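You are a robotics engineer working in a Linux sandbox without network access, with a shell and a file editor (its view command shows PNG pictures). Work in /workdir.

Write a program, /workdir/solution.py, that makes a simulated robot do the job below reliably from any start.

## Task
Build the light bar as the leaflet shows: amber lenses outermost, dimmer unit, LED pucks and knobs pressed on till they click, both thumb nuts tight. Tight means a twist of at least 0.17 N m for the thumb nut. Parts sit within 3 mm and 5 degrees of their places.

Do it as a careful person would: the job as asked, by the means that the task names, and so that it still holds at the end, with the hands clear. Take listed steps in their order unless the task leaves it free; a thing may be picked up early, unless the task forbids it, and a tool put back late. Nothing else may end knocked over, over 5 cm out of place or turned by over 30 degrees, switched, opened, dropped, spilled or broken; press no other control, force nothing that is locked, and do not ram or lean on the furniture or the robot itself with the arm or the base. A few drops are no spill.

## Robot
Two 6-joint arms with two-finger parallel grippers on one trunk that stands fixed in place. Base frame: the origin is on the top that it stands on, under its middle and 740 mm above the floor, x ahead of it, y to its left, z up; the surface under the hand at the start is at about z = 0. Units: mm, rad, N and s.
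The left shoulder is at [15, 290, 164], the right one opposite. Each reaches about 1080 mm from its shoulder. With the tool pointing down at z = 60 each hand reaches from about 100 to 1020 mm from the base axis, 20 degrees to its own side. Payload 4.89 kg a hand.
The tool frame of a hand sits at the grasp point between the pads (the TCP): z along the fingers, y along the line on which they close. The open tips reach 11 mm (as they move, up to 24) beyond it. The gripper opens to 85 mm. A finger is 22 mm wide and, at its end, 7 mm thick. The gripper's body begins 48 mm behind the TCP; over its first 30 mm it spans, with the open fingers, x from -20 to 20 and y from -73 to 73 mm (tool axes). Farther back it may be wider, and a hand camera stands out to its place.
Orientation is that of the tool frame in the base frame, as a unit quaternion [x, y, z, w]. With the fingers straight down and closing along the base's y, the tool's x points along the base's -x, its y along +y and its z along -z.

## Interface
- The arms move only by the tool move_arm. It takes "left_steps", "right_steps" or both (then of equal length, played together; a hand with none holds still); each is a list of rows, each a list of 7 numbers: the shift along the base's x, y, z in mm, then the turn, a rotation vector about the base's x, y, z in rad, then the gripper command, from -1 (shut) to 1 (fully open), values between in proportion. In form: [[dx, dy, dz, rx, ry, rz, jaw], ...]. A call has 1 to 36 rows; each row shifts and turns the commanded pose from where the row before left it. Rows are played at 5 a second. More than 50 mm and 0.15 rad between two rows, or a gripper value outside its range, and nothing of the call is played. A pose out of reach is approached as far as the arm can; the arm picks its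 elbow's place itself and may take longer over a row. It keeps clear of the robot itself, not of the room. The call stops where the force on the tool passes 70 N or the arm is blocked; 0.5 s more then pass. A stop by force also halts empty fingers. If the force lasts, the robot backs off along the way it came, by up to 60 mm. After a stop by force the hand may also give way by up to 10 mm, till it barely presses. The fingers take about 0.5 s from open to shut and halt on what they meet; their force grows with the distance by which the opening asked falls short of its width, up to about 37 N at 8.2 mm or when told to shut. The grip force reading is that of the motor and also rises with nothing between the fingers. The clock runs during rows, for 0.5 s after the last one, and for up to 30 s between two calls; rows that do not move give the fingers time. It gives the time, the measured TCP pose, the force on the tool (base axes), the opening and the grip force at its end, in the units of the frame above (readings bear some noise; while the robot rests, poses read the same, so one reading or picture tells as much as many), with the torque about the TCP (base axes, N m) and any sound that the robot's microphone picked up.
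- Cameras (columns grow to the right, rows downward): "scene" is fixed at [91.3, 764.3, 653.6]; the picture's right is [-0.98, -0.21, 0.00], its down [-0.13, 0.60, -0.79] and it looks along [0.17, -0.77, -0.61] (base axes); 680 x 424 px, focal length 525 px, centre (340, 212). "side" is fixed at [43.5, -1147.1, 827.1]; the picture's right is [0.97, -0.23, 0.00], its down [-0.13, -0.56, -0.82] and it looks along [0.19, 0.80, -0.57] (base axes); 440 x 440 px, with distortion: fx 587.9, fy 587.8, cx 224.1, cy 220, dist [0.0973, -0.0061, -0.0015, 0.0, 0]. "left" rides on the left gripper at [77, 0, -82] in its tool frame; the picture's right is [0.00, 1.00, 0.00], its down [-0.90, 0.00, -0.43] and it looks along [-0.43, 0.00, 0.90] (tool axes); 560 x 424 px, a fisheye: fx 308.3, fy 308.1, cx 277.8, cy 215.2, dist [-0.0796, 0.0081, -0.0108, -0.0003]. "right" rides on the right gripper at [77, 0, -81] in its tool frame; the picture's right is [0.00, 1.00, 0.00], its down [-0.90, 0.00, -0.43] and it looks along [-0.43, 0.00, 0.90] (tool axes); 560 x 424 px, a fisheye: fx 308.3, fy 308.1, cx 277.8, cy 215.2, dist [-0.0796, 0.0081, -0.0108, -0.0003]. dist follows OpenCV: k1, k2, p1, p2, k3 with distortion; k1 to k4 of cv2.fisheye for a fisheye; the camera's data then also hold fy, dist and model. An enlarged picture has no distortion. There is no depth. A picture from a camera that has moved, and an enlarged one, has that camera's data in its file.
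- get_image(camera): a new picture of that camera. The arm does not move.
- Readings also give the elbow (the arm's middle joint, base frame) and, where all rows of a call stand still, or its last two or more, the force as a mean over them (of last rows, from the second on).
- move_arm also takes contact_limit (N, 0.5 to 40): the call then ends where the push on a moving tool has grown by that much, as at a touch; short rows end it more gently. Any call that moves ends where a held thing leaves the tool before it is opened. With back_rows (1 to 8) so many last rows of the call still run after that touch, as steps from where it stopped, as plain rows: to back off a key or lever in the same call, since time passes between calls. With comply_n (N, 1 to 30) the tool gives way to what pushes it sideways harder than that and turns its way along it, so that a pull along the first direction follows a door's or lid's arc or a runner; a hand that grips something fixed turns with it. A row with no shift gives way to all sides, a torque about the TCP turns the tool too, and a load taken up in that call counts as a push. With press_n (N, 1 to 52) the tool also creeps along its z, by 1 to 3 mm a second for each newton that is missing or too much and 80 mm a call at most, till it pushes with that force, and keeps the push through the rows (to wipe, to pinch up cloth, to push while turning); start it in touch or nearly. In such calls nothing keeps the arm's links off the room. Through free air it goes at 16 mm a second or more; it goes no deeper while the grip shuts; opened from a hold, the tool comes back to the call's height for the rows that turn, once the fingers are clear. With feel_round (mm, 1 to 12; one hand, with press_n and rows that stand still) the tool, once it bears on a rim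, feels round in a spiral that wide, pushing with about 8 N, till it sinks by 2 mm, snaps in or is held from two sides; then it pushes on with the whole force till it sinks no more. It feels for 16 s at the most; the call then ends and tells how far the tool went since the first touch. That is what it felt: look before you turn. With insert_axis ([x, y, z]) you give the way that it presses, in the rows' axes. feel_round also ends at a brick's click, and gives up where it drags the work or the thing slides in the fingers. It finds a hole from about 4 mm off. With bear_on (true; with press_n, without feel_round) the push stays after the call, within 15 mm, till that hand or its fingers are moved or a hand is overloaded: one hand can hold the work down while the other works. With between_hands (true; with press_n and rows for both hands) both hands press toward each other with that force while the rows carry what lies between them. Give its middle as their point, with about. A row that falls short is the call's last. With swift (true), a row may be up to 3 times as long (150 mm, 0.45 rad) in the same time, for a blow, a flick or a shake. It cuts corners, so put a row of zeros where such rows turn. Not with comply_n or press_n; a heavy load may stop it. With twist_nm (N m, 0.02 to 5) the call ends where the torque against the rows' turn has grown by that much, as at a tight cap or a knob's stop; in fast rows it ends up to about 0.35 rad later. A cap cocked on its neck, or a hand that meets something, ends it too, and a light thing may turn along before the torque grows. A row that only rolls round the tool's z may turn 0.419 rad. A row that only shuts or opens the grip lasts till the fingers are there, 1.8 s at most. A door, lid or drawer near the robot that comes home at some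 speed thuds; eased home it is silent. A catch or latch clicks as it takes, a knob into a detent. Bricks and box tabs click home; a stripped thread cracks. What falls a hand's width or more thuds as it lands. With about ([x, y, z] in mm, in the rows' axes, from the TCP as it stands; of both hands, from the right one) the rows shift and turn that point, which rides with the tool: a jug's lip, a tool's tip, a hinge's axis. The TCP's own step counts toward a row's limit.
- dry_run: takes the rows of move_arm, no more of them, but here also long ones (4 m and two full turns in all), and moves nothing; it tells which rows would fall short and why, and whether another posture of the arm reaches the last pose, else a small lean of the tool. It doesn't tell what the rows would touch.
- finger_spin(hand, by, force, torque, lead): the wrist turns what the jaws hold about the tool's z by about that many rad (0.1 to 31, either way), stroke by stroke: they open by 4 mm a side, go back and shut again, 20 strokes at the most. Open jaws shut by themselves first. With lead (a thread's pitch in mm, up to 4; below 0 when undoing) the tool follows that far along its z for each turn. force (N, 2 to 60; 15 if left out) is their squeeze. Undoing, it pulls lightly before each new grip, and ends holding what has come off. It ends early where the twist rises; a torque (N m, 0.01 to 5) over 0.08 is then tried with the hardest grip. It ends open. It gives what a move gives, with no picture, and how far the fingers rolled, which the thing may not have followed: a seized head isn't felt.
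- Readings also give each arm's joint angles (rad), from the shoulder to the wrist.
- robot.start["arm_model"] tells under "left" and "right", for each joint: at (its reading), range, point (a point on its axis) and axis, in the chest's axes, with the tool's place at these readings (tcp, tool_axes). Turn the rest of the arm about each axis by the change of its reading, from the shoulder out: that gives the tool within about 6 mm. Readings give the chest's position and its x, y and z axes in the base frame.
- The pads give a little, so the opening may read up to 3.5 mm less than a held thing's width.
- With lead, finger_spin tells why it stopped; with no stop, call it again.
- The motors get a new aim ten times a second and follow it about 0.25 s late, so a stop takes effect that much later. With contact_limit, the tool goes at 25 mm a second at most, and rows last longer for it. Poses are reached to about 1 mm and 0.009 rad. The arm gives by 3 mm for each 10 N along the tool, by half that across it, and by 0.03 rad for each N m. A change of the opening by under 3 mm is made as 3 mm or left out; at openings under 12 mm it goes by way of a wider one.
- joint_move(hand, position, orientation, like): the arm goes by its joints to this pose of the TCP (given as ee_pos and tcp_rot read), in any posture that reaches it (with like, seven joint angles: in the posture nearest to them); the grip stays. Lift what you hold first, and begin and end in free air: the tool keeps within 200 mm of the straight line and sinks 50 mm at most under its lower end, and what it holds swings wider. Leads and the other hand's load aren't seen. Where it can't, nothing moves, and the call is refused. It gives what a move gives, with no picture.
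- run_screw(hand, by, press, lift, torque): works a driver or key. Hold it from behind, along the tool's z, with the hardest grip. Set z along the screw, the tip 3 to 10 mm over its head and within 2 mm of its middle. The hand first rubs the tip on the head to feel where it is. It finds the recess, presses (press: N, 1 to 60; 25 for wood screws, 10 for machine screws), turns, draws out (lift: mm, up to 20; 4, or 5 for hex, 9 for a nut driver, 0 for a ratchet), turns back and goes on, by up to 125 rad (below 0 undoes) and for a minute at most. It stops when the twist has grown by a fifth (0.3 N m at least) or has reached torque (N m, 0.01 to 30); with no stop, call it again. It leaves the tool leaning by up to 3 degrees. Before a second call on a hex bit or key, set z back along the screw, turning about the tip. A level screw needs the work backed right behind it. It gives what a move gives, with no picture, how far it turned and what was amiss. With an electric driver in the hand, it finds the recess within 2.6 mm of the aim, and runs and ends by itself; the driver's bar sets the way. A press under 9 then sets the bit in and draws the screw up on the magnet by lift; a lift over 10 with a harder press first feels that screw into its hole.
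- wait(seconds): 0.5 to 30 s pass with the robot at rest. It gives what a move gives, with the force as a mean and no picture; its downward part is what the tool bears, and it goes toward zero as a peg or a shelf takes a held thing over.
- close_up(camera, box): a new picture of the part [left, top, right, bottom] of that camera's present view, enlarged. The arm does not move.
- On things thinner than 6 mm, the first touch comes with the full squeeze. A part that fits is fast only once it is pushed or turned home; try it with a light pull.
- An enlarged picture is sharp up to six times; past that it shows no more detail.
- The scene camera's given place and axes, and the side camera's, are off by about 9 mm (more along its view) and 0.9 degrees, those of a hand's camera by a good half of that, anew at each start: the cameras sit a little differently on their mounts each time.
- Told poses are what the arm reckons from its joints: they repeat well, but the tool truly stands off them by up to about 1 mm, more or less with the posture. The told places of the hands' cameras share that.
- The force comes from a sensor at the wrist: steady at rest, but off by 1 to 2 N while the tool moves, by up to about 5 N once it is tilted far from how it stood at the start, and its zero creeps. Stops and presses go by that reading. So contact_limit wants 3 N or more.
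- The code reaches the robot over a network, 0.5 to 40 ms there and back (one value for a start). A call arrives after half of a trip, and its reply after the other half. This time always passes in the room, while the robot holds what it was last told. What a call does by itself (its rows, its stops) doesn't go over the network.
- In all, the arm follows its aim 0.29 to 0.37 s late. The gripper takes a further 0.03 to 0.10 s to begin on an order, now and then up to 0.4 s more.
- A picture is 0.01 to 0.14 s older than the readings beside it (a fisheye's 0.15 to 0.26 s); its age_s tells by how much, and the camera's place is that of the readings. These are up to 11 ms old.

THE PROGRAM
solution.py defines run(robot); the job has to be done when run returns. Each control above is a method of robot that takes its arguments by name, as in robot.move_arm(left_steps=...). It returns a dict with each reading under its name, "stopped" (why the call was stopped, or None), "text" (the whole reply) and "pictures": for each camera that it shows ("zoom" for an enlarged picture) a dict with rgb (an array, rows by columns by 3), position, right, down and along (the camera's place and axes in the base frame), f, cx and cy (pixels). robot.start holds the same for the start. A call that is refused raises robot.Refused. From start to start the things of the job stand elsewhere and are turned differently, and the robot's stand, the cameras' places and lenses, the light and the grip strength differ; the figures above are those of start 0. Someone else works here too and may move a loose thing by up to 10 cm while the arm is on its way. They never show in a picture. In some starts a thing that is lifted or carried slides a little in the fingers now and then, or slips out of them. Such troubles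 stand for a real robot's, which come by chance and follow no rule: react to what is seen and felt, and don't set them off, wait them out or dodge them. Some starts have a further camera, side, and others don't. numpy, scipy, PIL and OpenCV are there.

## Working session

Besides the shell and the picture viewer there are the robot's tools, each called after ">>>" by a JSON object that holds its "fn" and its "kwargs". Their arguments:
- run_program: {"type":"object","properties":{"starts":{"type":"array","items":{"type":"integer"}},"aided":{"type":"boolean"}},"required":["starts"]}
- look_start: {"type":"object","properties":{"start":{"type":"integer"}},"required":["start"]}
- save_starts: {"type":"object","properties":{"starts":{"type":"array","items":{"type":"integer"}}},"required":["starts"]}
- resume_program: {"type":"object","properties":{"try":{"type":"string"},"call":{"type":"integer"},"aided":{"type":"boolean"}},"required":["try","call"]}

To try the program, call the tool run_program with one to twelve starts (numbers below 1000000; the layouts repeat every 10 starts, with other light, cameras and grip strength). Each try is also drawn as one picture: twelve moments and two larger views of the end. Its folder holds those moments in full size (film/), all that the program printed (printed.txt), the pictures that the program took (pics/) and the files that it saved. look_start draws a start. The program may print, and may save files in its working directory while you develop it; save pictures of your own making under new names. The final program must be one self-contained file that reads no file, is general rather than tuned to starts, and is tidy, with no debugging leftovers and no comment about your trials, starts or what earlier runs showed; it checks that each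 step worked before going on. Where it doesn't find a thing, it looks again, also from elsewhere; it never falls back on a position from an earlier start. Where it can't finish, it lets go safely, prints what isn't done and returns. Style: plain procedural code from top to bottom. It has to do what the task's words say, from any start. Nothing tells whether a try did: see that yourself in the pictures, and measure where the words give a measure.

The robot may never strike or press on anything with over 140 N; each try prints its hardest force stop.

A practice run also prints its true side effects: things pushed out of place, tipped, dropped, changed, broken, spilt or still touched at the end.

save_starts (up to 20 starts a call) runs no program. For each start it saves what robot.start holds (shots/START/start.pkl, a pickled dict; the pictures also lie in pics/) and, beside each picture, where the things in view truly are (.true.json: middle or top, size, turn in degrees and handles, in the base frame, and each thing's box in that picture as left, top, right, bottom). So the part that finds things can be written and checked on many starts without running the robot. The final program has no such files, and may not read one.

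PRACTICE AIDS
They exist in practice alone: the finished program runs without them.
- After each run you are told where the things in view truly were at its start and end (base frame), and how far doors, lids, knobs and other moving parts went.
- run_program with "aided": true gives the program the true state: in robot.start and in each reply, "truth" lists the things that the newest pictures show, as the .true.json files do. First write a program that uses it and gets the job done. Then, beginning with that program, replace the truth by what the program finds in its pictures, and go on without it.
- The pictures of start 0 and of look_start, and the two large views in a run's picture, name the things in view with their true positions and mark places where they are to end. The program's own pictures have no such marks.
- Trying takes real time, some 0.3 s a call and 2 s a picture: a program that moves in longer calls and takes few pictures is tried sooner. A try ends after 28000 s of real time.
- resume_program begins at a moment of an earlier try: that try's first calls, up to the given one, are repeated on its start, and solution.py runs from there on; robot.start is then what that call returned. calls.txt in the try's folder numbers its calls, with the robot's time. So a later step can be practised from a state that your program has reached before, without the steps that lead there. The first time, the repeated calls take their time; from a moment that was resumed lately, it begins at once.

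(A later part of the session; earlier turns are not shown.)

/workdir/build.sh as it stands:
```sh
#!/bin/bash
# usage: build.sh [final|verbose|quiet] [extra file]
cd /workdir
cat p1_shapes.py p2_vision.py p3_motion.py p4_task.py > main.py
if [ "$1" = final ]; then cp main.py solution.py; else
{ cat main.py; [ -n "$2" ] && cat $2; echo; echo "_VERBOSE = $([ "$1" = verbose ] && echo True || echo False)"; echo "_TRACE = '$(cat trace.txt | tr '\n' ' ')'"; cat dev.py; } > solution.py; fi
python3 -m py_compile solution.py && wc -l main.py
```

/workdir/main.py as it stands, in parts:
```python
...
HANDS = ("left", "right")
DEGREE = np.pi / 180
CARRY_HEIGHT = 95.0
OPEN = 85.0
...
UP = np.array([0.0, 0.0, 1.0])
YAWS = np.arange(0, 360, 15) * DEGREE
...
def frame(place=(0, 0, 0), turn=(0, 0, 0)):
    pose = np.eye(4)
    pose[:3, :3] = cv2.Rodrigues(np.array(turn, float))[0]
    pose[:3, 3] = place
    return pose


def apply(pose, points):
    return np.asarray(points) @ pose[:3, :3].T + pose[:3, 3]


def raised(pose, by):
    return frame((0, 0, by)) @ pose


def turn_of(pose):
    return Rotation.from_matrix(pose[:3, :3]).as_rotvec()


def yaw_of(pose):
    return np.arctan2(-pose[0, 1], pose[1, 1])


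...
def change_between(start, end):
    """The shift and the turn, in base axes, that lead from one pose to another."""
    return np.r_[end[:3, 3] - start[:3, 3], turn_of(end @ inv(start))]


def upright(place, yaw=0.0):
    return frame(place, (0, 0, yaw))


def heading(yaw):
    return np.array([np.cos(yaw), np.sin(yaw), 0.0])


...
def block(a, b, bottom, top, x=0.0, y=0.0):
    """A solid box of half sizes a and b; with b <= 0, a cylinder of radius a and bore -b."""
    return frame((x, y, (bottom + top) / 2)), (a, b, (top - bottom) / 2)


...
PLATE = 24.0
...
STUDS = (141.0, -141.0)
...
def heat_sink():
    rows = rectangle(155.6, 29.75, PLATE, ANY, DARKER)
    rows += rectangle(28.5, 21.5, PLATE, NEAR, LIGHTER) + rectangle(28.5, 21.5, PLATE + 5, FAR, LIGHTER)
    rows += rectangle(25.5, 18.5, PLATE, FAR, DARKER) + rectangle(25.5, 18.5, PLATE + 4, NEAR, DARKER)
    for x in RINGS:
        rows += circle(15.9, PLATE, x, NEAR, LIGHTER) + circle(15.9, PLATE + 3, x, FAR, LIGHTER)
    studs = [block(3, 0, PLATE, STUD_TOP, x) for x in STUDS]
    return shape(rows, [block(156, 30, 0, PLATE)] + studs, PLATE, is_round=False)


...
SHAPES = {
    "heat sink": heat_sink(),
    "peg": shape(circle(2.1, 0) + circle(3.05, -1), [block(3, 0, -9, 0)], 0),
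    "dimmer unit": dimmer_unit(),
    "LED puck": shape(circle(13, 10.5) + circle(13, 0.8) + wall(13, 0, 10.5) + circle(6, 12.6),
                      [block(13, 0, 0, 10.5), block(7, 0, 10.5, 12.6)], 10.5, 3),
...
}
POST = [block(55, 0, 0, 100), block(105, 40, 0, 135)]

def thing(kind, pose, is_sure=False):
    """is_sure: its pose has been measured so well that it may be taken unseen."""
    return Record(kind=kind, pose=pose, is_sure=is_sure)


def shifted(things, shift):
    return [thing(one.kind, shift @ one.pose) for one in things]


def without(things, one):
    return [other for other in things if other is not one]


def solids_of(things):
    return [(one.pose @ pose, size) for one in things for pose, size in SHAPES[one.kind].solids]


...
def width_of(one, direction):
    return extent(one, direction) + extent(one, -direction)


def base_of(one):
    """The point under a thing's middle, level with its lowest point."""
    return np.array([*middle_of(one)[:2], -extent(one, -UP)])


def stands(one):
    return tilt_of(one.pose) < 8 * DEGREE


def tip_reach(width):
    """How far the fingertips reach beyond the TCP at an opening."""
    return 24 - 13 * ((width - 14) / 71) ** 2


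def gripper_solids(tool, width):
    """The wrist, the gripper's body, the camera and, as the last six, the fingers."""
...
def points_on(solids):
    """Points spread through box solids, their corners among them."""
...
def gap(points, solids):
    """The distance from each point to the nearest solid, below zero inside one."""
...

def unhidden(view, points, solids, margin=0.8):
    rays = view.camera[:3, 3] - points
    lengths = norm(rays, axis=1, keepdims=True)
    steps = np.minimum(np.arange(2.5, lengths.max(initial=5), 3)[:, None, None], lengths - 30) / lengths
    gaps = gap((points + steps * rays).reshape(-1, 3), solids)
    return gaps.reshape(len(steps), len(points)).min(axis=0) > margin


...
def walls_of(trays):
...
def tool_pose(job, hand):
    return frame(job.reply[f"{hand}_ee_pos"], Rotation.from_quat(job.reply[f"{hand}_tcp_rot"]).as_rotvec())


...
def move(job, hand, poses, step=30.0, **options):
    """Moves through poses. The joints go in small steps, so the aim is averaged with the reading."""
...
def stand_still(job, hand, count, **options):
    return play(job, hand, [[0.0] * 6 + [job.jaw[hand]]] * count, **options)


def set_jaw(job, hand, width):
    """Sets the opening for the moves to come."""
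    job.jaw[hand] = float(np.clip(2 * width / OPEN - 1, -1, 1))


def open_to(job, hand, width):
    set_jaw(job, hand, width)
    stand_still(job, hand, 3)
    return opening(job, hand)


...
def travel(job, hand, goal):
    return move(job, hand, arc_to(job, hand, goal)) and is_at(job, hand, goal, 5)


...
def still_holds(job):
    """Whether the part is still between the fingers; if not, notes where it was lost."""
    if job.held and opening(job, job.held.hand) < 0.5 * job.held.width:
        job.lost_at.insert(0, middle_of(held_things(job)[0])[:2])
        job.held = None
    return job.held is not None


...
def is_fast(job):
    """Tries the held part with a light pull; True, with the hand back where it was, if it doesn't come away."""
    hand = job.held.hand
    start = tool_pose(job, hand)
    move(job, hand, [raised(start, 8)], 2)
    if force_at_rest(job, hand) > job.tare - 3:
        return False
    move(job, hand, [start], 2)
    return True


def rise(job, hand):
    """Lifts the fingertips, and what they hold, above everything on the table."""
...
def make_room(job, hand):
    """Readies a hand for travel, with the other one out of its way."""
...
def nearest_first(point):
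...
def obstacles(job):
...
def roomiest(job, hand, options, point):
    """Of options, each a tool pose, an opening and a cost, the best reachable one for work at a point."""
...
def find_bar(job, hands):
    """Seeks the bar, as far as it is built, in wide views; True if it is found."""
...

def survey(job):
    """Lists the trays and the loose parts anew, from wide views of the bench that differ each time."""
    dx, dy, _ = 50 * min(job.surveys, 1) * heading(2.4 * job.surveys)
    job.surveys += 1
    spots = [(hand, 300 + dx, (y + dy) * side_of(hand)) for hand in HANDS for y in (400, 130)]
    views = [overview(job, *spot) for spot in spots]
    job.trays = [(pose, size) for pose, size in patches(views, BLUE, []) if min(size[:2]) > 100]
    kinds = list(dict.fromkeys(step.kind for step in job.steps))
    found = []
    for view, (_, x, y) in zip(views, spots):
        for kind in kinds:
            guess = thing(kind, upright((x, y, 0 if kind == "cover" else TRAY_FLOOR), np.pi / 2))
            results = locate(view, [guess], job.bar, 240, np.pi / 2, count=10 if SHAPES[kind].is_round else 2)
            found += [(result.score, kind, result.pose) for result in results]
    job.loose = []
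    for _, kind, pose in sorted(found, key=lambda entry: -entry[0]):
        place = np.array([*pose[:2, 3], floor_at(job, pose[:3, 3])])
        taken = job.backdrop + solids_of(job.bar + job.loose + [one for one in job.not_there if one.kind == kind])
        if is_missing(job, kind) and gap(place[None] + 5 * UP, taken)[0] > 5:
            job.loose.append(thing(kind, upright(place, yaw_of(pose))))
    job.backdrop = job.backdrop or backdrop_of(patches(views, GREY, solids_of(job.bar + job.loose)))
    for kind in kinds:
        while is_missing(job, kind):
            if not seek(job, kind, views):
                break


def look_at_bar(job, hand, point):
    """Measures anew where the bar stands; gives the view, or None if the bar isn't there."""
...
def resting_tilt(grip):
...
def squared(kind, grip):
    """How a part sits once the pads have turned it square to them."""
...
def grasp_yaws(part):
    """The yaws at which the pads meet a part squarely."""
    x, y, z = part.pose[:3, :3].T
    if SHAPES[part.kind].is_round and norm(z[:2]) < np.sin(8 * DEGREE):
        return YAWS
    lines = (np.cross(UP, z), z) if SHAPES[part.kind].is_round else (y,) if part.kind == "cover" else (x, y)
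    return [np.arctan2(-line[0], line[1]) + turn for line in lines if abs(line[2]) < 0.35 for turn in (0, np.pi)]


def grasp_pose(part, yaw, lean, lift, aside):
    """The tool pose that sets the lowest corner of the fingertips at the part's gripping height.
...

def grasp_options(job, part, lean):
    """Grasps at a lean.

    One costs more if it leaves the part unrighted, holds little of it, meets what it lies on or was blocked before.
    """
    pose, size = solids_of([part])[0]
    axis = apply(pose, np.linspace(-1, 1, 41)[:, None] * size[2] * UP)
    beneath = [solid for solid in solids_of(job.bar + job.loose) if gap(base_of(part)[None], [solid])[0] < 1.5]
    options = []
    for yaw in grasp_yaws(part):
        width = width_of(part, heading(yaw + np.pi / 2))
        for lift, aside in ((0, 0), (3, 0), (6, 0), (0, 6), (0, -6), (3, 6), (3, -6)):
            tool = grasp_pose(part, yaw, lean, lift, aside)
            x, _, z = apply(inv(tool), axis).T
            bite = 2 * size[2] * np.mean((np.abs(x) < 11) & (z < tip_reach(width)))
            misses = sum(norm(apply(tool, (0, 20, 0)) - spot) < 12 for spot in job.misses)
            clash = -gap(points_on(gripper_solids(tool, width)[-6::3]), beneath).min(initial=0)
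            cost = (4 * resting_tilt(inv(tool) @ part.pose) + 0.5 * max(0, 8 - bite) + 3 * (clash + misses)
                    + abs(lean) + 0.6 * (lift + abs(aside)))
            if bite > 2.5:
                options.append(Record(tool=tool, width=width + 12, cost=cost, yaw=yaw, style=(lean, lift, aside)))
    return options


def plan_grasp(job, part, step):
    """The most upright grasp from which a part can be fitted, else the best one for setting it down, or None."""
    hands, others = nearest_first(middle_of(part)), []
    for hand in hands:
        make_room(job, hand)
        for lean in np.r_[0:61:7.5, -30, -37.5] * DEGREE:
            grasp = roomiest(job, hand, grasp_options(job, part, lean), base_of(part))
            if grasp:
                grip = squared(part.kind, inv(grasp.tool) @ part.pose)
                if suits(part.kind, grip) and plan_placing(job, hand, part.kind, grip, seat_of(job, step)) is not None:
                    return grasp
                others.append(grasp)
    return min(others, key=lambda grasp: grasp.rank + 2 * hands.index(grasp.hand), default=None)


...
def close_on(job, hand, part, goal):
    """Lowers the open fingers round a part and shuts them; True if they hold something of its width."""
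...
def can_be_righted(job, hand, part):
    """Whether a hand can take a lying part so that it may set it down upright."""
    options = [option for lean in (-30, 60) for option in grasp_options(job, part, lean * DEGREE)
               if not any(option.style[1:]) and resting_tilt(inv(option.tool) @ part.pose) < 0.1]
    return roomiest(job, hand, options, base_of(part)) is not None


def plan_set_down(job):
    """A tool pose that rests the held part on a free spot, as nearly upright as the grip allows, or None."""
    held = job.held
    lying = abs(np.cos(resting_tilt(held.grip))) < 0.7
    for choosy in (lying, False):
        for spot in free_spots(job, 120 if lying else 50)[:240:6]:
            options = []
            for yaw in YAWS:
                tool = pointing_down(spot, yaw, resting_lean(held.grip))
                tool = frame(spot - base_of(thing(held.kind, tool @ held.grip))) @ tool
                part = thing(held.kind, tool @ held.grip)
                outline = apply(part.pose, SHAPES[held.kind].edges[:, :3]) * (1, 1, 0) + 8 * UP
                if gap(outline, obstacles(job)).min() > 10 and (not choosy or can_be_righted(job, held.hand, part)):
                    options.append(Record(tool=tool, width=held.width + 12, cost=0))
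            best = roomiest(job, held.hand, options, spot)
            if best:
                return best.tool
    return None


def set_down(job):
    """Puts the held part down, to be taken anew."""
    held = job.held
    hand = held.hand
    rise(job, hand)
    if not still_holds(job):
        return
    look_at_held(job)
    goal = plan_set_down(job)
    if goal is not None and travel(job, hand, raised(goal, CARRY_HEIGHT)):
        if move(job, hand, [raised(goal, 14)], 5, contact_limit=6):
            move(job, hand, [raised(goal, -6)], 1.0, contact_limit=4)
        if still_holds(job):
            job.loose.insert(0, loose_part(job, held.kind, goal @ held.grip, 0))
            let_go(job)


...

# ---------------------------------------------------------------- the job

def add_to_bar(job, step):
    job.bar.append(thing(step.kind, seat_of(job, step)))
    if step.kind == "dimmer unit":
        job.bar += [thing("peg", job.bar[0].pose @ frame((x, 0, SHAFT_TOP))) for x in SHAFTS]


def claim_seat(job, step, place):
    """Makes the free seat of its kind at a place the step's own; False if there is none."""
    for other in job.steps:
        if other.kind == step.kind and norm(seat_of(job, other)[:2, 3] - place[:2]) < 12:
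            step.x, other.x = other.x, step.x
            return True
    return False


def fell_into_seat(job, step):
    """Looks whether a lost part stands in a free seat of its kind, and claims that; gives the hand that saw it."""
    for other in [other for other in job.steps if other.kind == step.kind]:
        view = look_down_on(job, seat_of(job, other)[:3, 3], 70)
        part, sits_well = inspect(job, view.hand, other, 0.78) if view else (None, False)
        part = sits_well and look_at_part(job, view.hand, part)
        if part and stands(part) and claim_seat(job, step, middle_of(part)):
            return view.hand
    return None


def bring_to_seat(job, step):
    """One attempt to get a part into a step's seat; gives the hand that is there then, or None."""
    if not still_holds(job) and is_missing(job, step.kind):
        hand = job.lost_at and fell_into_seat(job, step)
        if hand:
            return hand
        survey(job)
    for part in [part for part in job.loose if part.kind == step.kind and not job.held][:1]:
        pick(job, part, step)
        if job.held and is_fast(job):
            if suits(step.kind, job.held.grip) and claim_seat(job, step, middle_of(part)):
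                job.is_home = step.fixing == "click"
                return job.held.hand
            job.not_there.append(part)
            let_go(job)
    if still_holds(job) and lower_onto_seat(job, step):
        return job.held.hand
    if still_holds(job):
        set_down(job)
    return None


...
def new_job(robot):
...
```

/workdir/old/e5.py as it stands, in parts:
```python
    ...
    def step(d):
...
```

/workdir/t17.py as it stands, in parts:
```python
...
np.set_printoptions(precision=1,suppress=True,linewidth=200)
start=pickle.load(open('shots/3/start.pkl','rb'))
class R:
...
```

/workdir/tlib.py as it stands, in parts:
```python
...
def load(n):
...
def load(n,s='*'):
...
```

View /workdir/v/a.png

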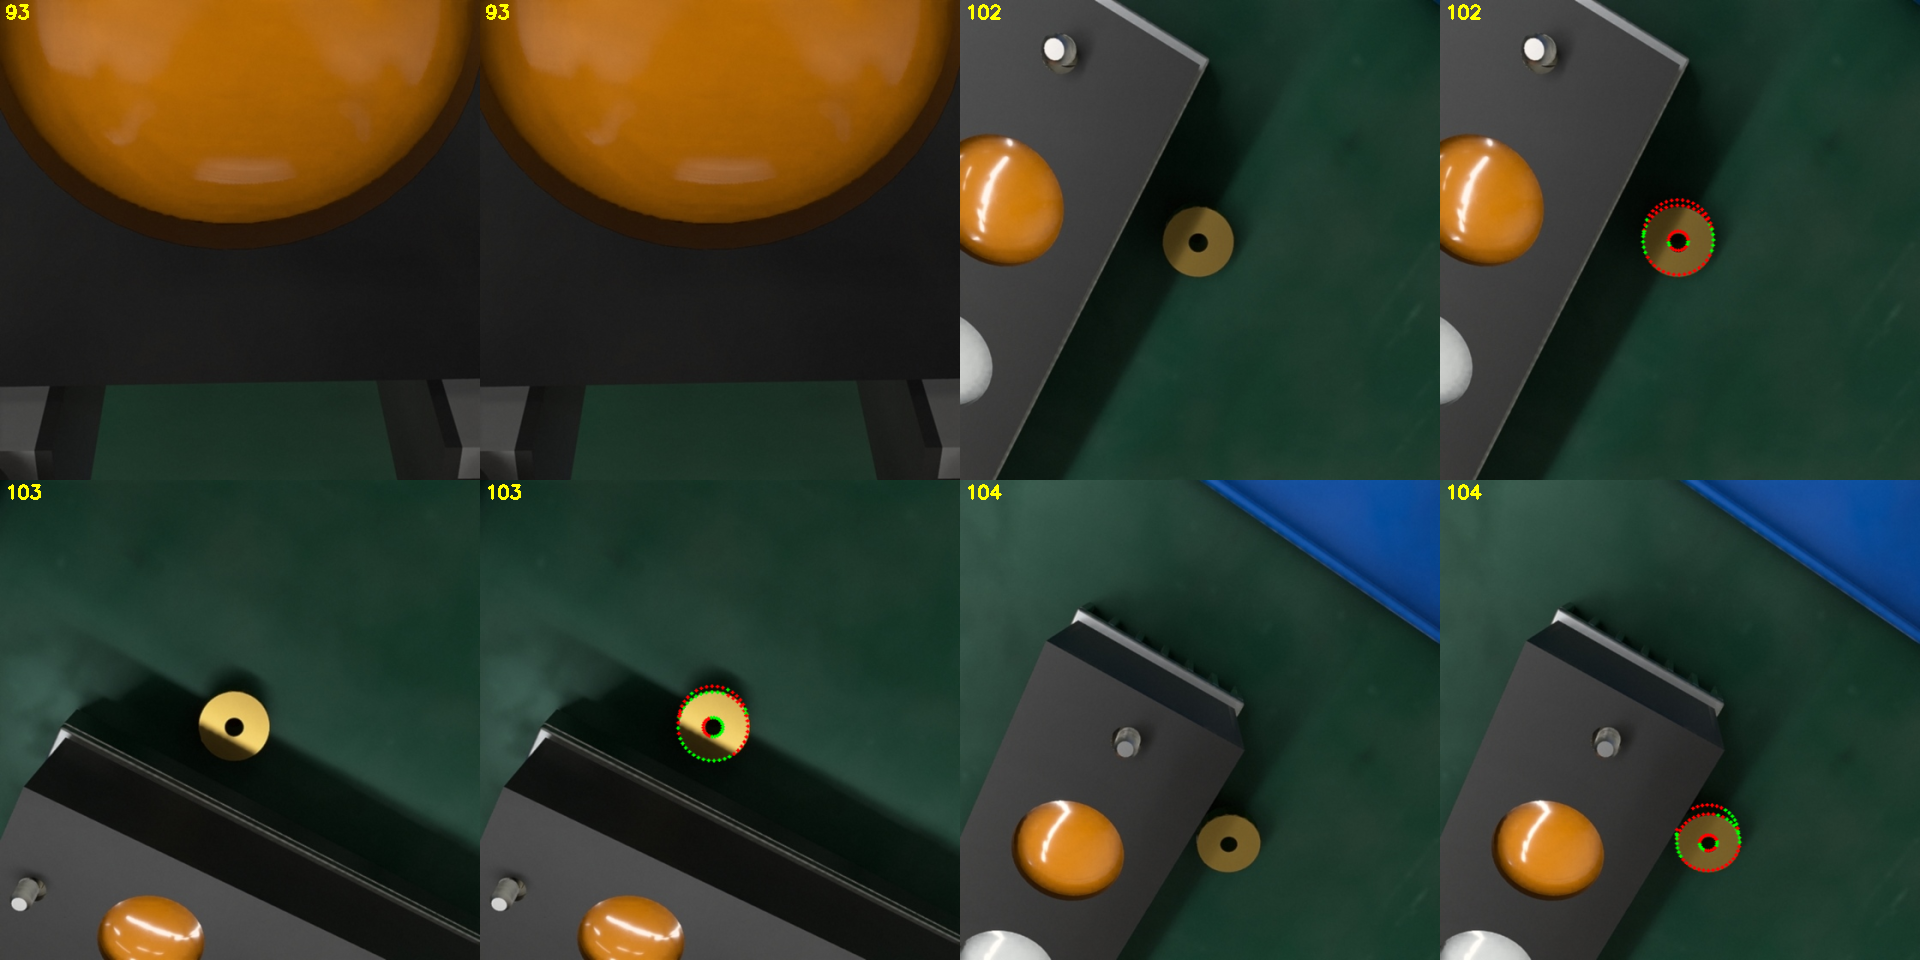

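```bash
cd /workdir && python3 - <<'EOF'
def sub(path, old, new):
    s = open(path).read()
    assert s.count(old) == 1, (path, old, s.count(old))
    open(path, 'w').write(s.replace(old, new))
p1, p2, p3, p4 = 'p1_shapes.py', 'p2_vision.py', 'p3_motion.py', 'p4_task.py'
sub(p1, '+ studs, PLATE, is_round=False)', '+ studs, PLATE, 8, is_round=False)')
sub(p1, '''def stands(one):''', '''def footprint(one):
    """Points along a thing's edges, brought down to the height of a tray's rim."""
    return apply(one.pose, SHAPES[one.kind].edges[:, :3]) * (1, 1, 0) + 8 * UP


def stands(one):''')
sub(p1, 'POST = [block(55, 0, 0, 100), block(105, 40, 0, 135)]', 'POST = [block(55, 0, 0, 100), block(95, 36, 0, 135)]')
sub(p2, '''def unhidden(view, points, solids, margin=0.8):
    rays = view.camera[:3, 3] - points''', '''def unhidden(camera, points, solids, margin=0.8):
    rays = camera[:3, 3] - points''')
s = open(p2).read().replace('unhidden(view, ', 'unhidden(view.camera, '); open(p2, 'w').write(s)
sub(p3, 'job.tare - 3:', 'job.tare - 3.5:')
sub(p4, '''    """The yaws at which the pads meet a part squarely."""
    x, y, z = part.pose[:3, :3].T
    if SHAPES[part.kind].is_round and norm(z[:2]) < np.sin(8 * DEGREE):
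        return YAWS
    lines = (np.cross(UP, z), z) if SHAPES[part.kind].is_round else (y,) if part.kind == "cover" else (x, y)
''', '''    """The yaws at which the pads meet a part about squarely."""
    model = SHAPES[part.kind]
    x, y, z = part.pose[:3, :3].T
    if model.is_round and norm(z[:2]) < 0.35:
        return YAWS
    lines = (np.cross(UP, z), z) if model.is_round else (y,) if model.radius > OPEN else (x, y)
''')
s = open(p4).read()
a, b = s.index('def grasp_options('), s.index('def plan_grasp(')
s = s[:a] + '''def grasp_options(job, hand, part, lean):
    """Grasps at a lean.

    One costs more if it leaves the part unrighted, twists it, holds little of it, meets what it
    lies on, was blocked before, or puts something between the part and the camera.
    """
    pose, size = solids_of([part])[0]
    axis = apply(pose, np.linspace(-1, 1, 41)[:, None] * size[2] * UP)
    others = solids_of(without(job.bar, part) + job.loose)
    beneath = [solid for solid in others if gap(base_of(part)[None], [solid])[0] < 1.5]
    options = []
    for yaw in grasp_yaws(part):
        width = width_of(part, heading(yaw + np.pi / 2))
        camera = raised(grasp_pose(part, yaw, lean, 0, 0), 2 * size[2] + 10) @ job.camera_in_tool[hand]
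        is_hidden = not unhidden(camera, axis[20:21], others)[0]
        for lift, aside in ((0, 0), (3, 0), (6, 0), (0, 6), (0, -6), (3, 6), (3, -6)):
            tool = grasp_pose(part, yaw, lean, lift, aside)
            grip = inv(tool) @ part.pose
            twist = norm(turn_of(squared(part.kind, grip) @ inv(grip)))
            x, _, z = apply(inv(tool), axis).T
            bite = 2 * size[2] * np.mean((np.abs(x) < 11) & (z < tip_reach(width)))
            clash = -gap(points_on(gripper_solids(tool, width)[-6::3]), beneath).min(initial=0)
            misses = sum(norm(apply(tool, (0, 20, 0)) - spot) < 12 for spot in job.misses)
            cost = (4 * resting_tilt(grip) + 10 * twist + 0.5 * max(0, 8 - bite) + 3 * (clash + misses + is_hidden)
                    + abs(lean) + 0.6 * (lift + abs(aside)))
            if bite > 2.5:
                options.append(Record(tool=tool, width=width + 12, cost=cost, yaw=yaw, style=(lean, lift, aside)))
    return options


''' + s[b:]
s = s.replace('grasp_options(job, part, lean)', 'grasp_options(job, hand, part, lean)').replace('grasp_options(job, part, lean * DEGREE)', 'grasp_options(job, hand, part, lean * DEGREE)')
open(p4, 'w').write(s)
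sub(p4, '''                outline = apply(part.pose, SHAPES[held.kind].edges[:, :3]) * (1, 1, 0) + 8 * UP
                if gap(outline, obstacles(job)).min() > 10 and (not choosy or can_be_righted(job, held.hand, part)):
''', '''                is_free = gap(footprint(part), obstacles(job)).min() > 10
                if is_free and (not choosy or can_be_righted(job, held.hand, part)):
''')
sub(p4, '        if job.held and is_fast(job):', '        if job.held and part.pose[2, 3] > PLATE / 2 and is_fast(job):')
sub(p4, '''        if not still_holds(job):
            return False
        if touched and''', '''        if touched and step.on == "peg" and tool_pose(job, hand)[2, 3] - goal[2, 3] > step.rest:
            stand_still(job, hand, 3, press_n=10, feel_round=2, insert_axis=[0, 0, -1])
        if not still_holds(job):
            return False
        if touched and''')
sub(p4, '''# ---------------------------------------------------------------- the job
''', '''# ---------------------------------------------------------------- the job

def stud_room(job, pose):
    """How far the studs of the heat sink at a pose stay from the post and from the arms' feet."""
    return min(norm(apply(pose, (x, 0, 0))[:2] - place) for x in STUDS for place in ((0, 0), *job.foot.values()))


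def plan_sliding(job):
    """A pose for the heat sink, close to where it stands, that leaves the hands room at its studs."""
    start = job.bar[0].pose
    others = walls_of(job.trays) + solids_of(job.loose)
    best = Record(pose=start, worth=stud_room(job, start) + 20)
    for x, y, turn in product(range(0, 36, 7), (-14, 0, 14), range(-24, 25, 4)):
        pose = frame((x, y, 0)) @ start @ upright((0, 0, 0), turn * DEGREE)
        worth = min(stud_room(job, pose), 205) - 0.1 * np.hypot(x, y) - 0.2 * abs(turn)
        if worth > best.worth and gap(footprint(thing("heat sink", pose)), others).min() > 12:
            best = Record(pose=pose, worth=worth)
    return best.pose


def slide_sink(job, goal):
    """Slides the bare heat sink to a pose, unless it is there."""
    for hand in 2 * nearest_first(goal[:3, 3]):
        sink = job.bar[0]
        if norm(change_between(sink.pose, goal) * (1, 1, 1, 140, 140, 140)) < 8:
            return
        make_room(job, hand)
        grasp = roomiest(job, hand, grasp_options(job, hand, sink, 0), base_of(sink))
        if not grasp:
            continue
        set_jaw(job, hand, grasp.width)
        if travel(job, hand, raised(grasp.tool, CARRY_HEIGHT)) and close_on(job, hand, sink, grasp.tool):
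            start = tool_pose(job, hand)
            move(job, hand, [raised(goal @ inv(sink.pose) @ start, 1)], 2, contact_limit=20)
            shift = tool_pose(job, hand) @ inv(start)
            job.bar = shifted(job.bar, upright((*shift[:2, 3], 0), yaw_of(shift)))
            open_to(job, hand, grasp.width)
        rise(job, hand)
        if not look_at_bar(job, hand, apply(job.bar[0].pose, (0, 0, PLATE))):
            find_bar(job, HANDS)

''')
sub(p4, '''    survey(job)
    while job.steps''', '''    survey(job)
    slide_sink(job, plan_sliding(job))
    while job.steps''')
open('trace.txt','a').write(' slide_sink\n')
EOF
grep -n "unhidden" p*.py | cut -c1-150; grep -n "def slide_sink" -B3 p4_task.py | head; grep -n "def add_to_bar" -B3 p4_task.py
cat > t28.py <<'EOF'
import time
exec(open('main.py').read())
import pickle,glob
np.set_printoptions(precision=1,suppress=True,linewidth=200)
start=pickle.load(open('shots/3/start.pkl','rb'))
class R:
    def __init__(s): s.start=start
    def dry_run(s,**k): return {'text':''}
for st in range(44,54):
    job=new_job(R())
    V,F=pickle.load(open(f'runs/020_start{st}/views.pkl','rb'))
    job.bar=[thing(*t) for t in V[15]['bar']]; job.loose=[thing(*t) for t in V[15]['loose']]
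    l=[l for l in open(f'runs/020_start{st}/log.txt') if l.startswith('< survey')][0]
    tr=eval(l[l.index('(['):])[1]
    job.trays=[(upright(p[:3],p[3]*DEGREE),s) for p,s in tr[:2]]
    t=time.time(); g=plan_sliding(job); c=change_between(job.bar[0].pose,g)
    o=grasp_options(job,'right',job.bar[0],0); b=roomiest(job,'right',o,base_of(job.bar[0]))
    print(st,'room %.0f -> %.0f'%(stud_room(job,job.bar[0].pose),stud_room(job,g)),c[:2],c[5]/DEGREE,'%.1fs'%(time.time()-t),len(o),b and (b.yaw,b.style,b.width,b.rank,b.tool[:3,3]))
EOF
./build.sh quiet; python3 t28.py
```

```text
p2_vision.py:32:def unhidden(camera, points, solids, margin=0.8):
p2_vision.py:52:    return edges[unhidden(view.camera, edges[:, :3], [(one.pose @ pose, size) for pose, size in model.body], -0.1)]
p2_vision.py:61:        rows.append(edges[unhidden(view.camera, edges[:, :3], view.gripper + solids_of(without(group + others, one)))])
p2_vision.py:186:    points = points[in_picture(view, points) & unhidden(view.camera, points, view.gripper)]
p4_task.py:107:        is_hidden = not unhidden(camera, axis[20:21], others)[0]
374-    return best.pose
375-
376-
377:def slide_sink(job, goal):
396-            find_bar(job, HANDS)
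397-
398-
399:def add_to_bar(job, step):
1562 main.py
44 room 264 -> 264 [0. 0.] -6.019424625413254e-18 0.1s 14 (np.float64(1.5805820433649245), (0, 0, 0), np.float64(72.00000000000003), np.float64(0.13199316871636135), array([228.2,  10.7,  26.5]))
45 room 301 -> 301 [0. 0.] -2.191080394633196e-17 0.1s 14 (np.float64(1.5756969363181887), (0, 0, 0), np.float64(72.00000000000009), np.float64(0.20884102849715536), array([273.7,  18. ,  26.5]))
46 room 236 -> 236 [0. 0.] 1.715436591252126e-16 0.1s 14 (np.float64(1.6063362384346378), (0, 0, 0), np.float64(72.00000000000003), np.float64(0.2763324611473559), array([235.8, -91.1,  26.5]))
47 room 288 -> 288 [0. 0.] -8.460564078068797e-17 0.1s 14 (np.float64(1.5931812270434937), (0, 0, 0), np.float64(71.99999999999997), np.float64(0.19593127855477377), array([254.8,  12. ,  26.5]))
48 room 130 -> 206 [14. 14.] -24.000000000000004 0.1s 14 (np.float64(2.046448041492728), (0, 0, 0), np.float64(72.00000000000017), np.float64(0.5595539783746091), array([181.6, -69.3,  26.5]))
49 room 245 -> 245 [0. 0.] 3.4806393644298216e-16 0.1s 14 (np.float64(1.4852218259721863), (0, 0, 0), np.float64(72.0), np.float64(0.024490202209958234), array([226.1,  21.2,  26.5]))
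50 room 266 -> 266 [0. 0.] -8.124102999095958e-17 0.1s 14 (np.float64(1.4395716289736584), (0, 0, 0), np.float64(72.00000000000003), np.float64(0.021167086445584626), array([225.2, -31.9,  26.5]))
51 room 186 -> 186 [0. 0.] -9.288068725089203e-17 0.1s 14 (np.float64(1.4736680406261156), (0, 0, 0), np.float64(72.00000000000006), np.float64(0.09450327286141391), array([197.8, 113.9,  26.5]))
52 room 201 -> 201 [0. 0.] 1.591522633501476e-16 0.2s 14 (np.float64(1.5333728103660842), (0, 0, 0), np.float64(72.00000000000006), np.float64(0.07019825494852583), array([186.6, -81.2,  26.5]))
53 room 274 -> 274 [0. 0.] 8.043624603748274e-17 0.1s 14 (np.float64(1.4702863283979983), (0, 0, 0), np.float64(72.00000000000003), np.float64(0.1491473062644424), array([250.7, -70.7,  26.5]))
```

```bash
cd /workdir && python3 - <<'EOF'
def sub(path, old, new):
    s = open(path).read()
    assert s.count(old) == 1, (path, old, s.count(old))
    open(path, 'w').write(s.replace(old, new))
p4='p4_task.py'
sub(p4, '''    return min(norm(apply(pose, (x, 0, 0))[:2] - place) for x in STUDS for place in ((0, 0), *job.foot.values()))
''', '''    studs = [apply(pose, (x, 0, 0))[:2] for x in STUDS]
    return min(min(norm(stud), norm(stud - foot) - 25) for stud in studs for foot in job.foot.values())
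''')
sub(p4, 'range(-24, 25, 4)', 'range(-21, 22, 3)')
EOF
./build.sh quiet; python3 t28.py | cut -c1-60
```

```text
1563 main.py
44 room 264 -> 264 [0. 0.] -6.019424625413254e-18 0.1s 14 (n
45 room 301 -> 301 [0. 0.] -2.191080394633196e-17 0.1s 14 (n
46 room 236 -> 236 [0. 0.] 1.715436591252126e-16 0.1s 14 (np
47 room 288 -> 288 [0. 0.] -8.460564078068797e-17 0.1s 14 (n
48 room 130 -> 206 [21. 14.] -21.0 0.1s 14 (np.float64(2.046
49 room 245 -> 245 [0. 0.] 3.4806393644298216e-16 0.1s 14 (n
50 room 263 -> 263 [0. 0.] -8.124102999095958e-17 0.1s 14 (n
51 room 186 -> 186 [0. 0.] -9.288068725089203e-17 0.1s 14 (n
52 room 201 -> 201 [0. 0.] 1.591522633501476e-16 0.1s 14 (np
53 room 249 -> 249 [0. 0.] 8.043624603748274e-17 0.1s 14 (np
```

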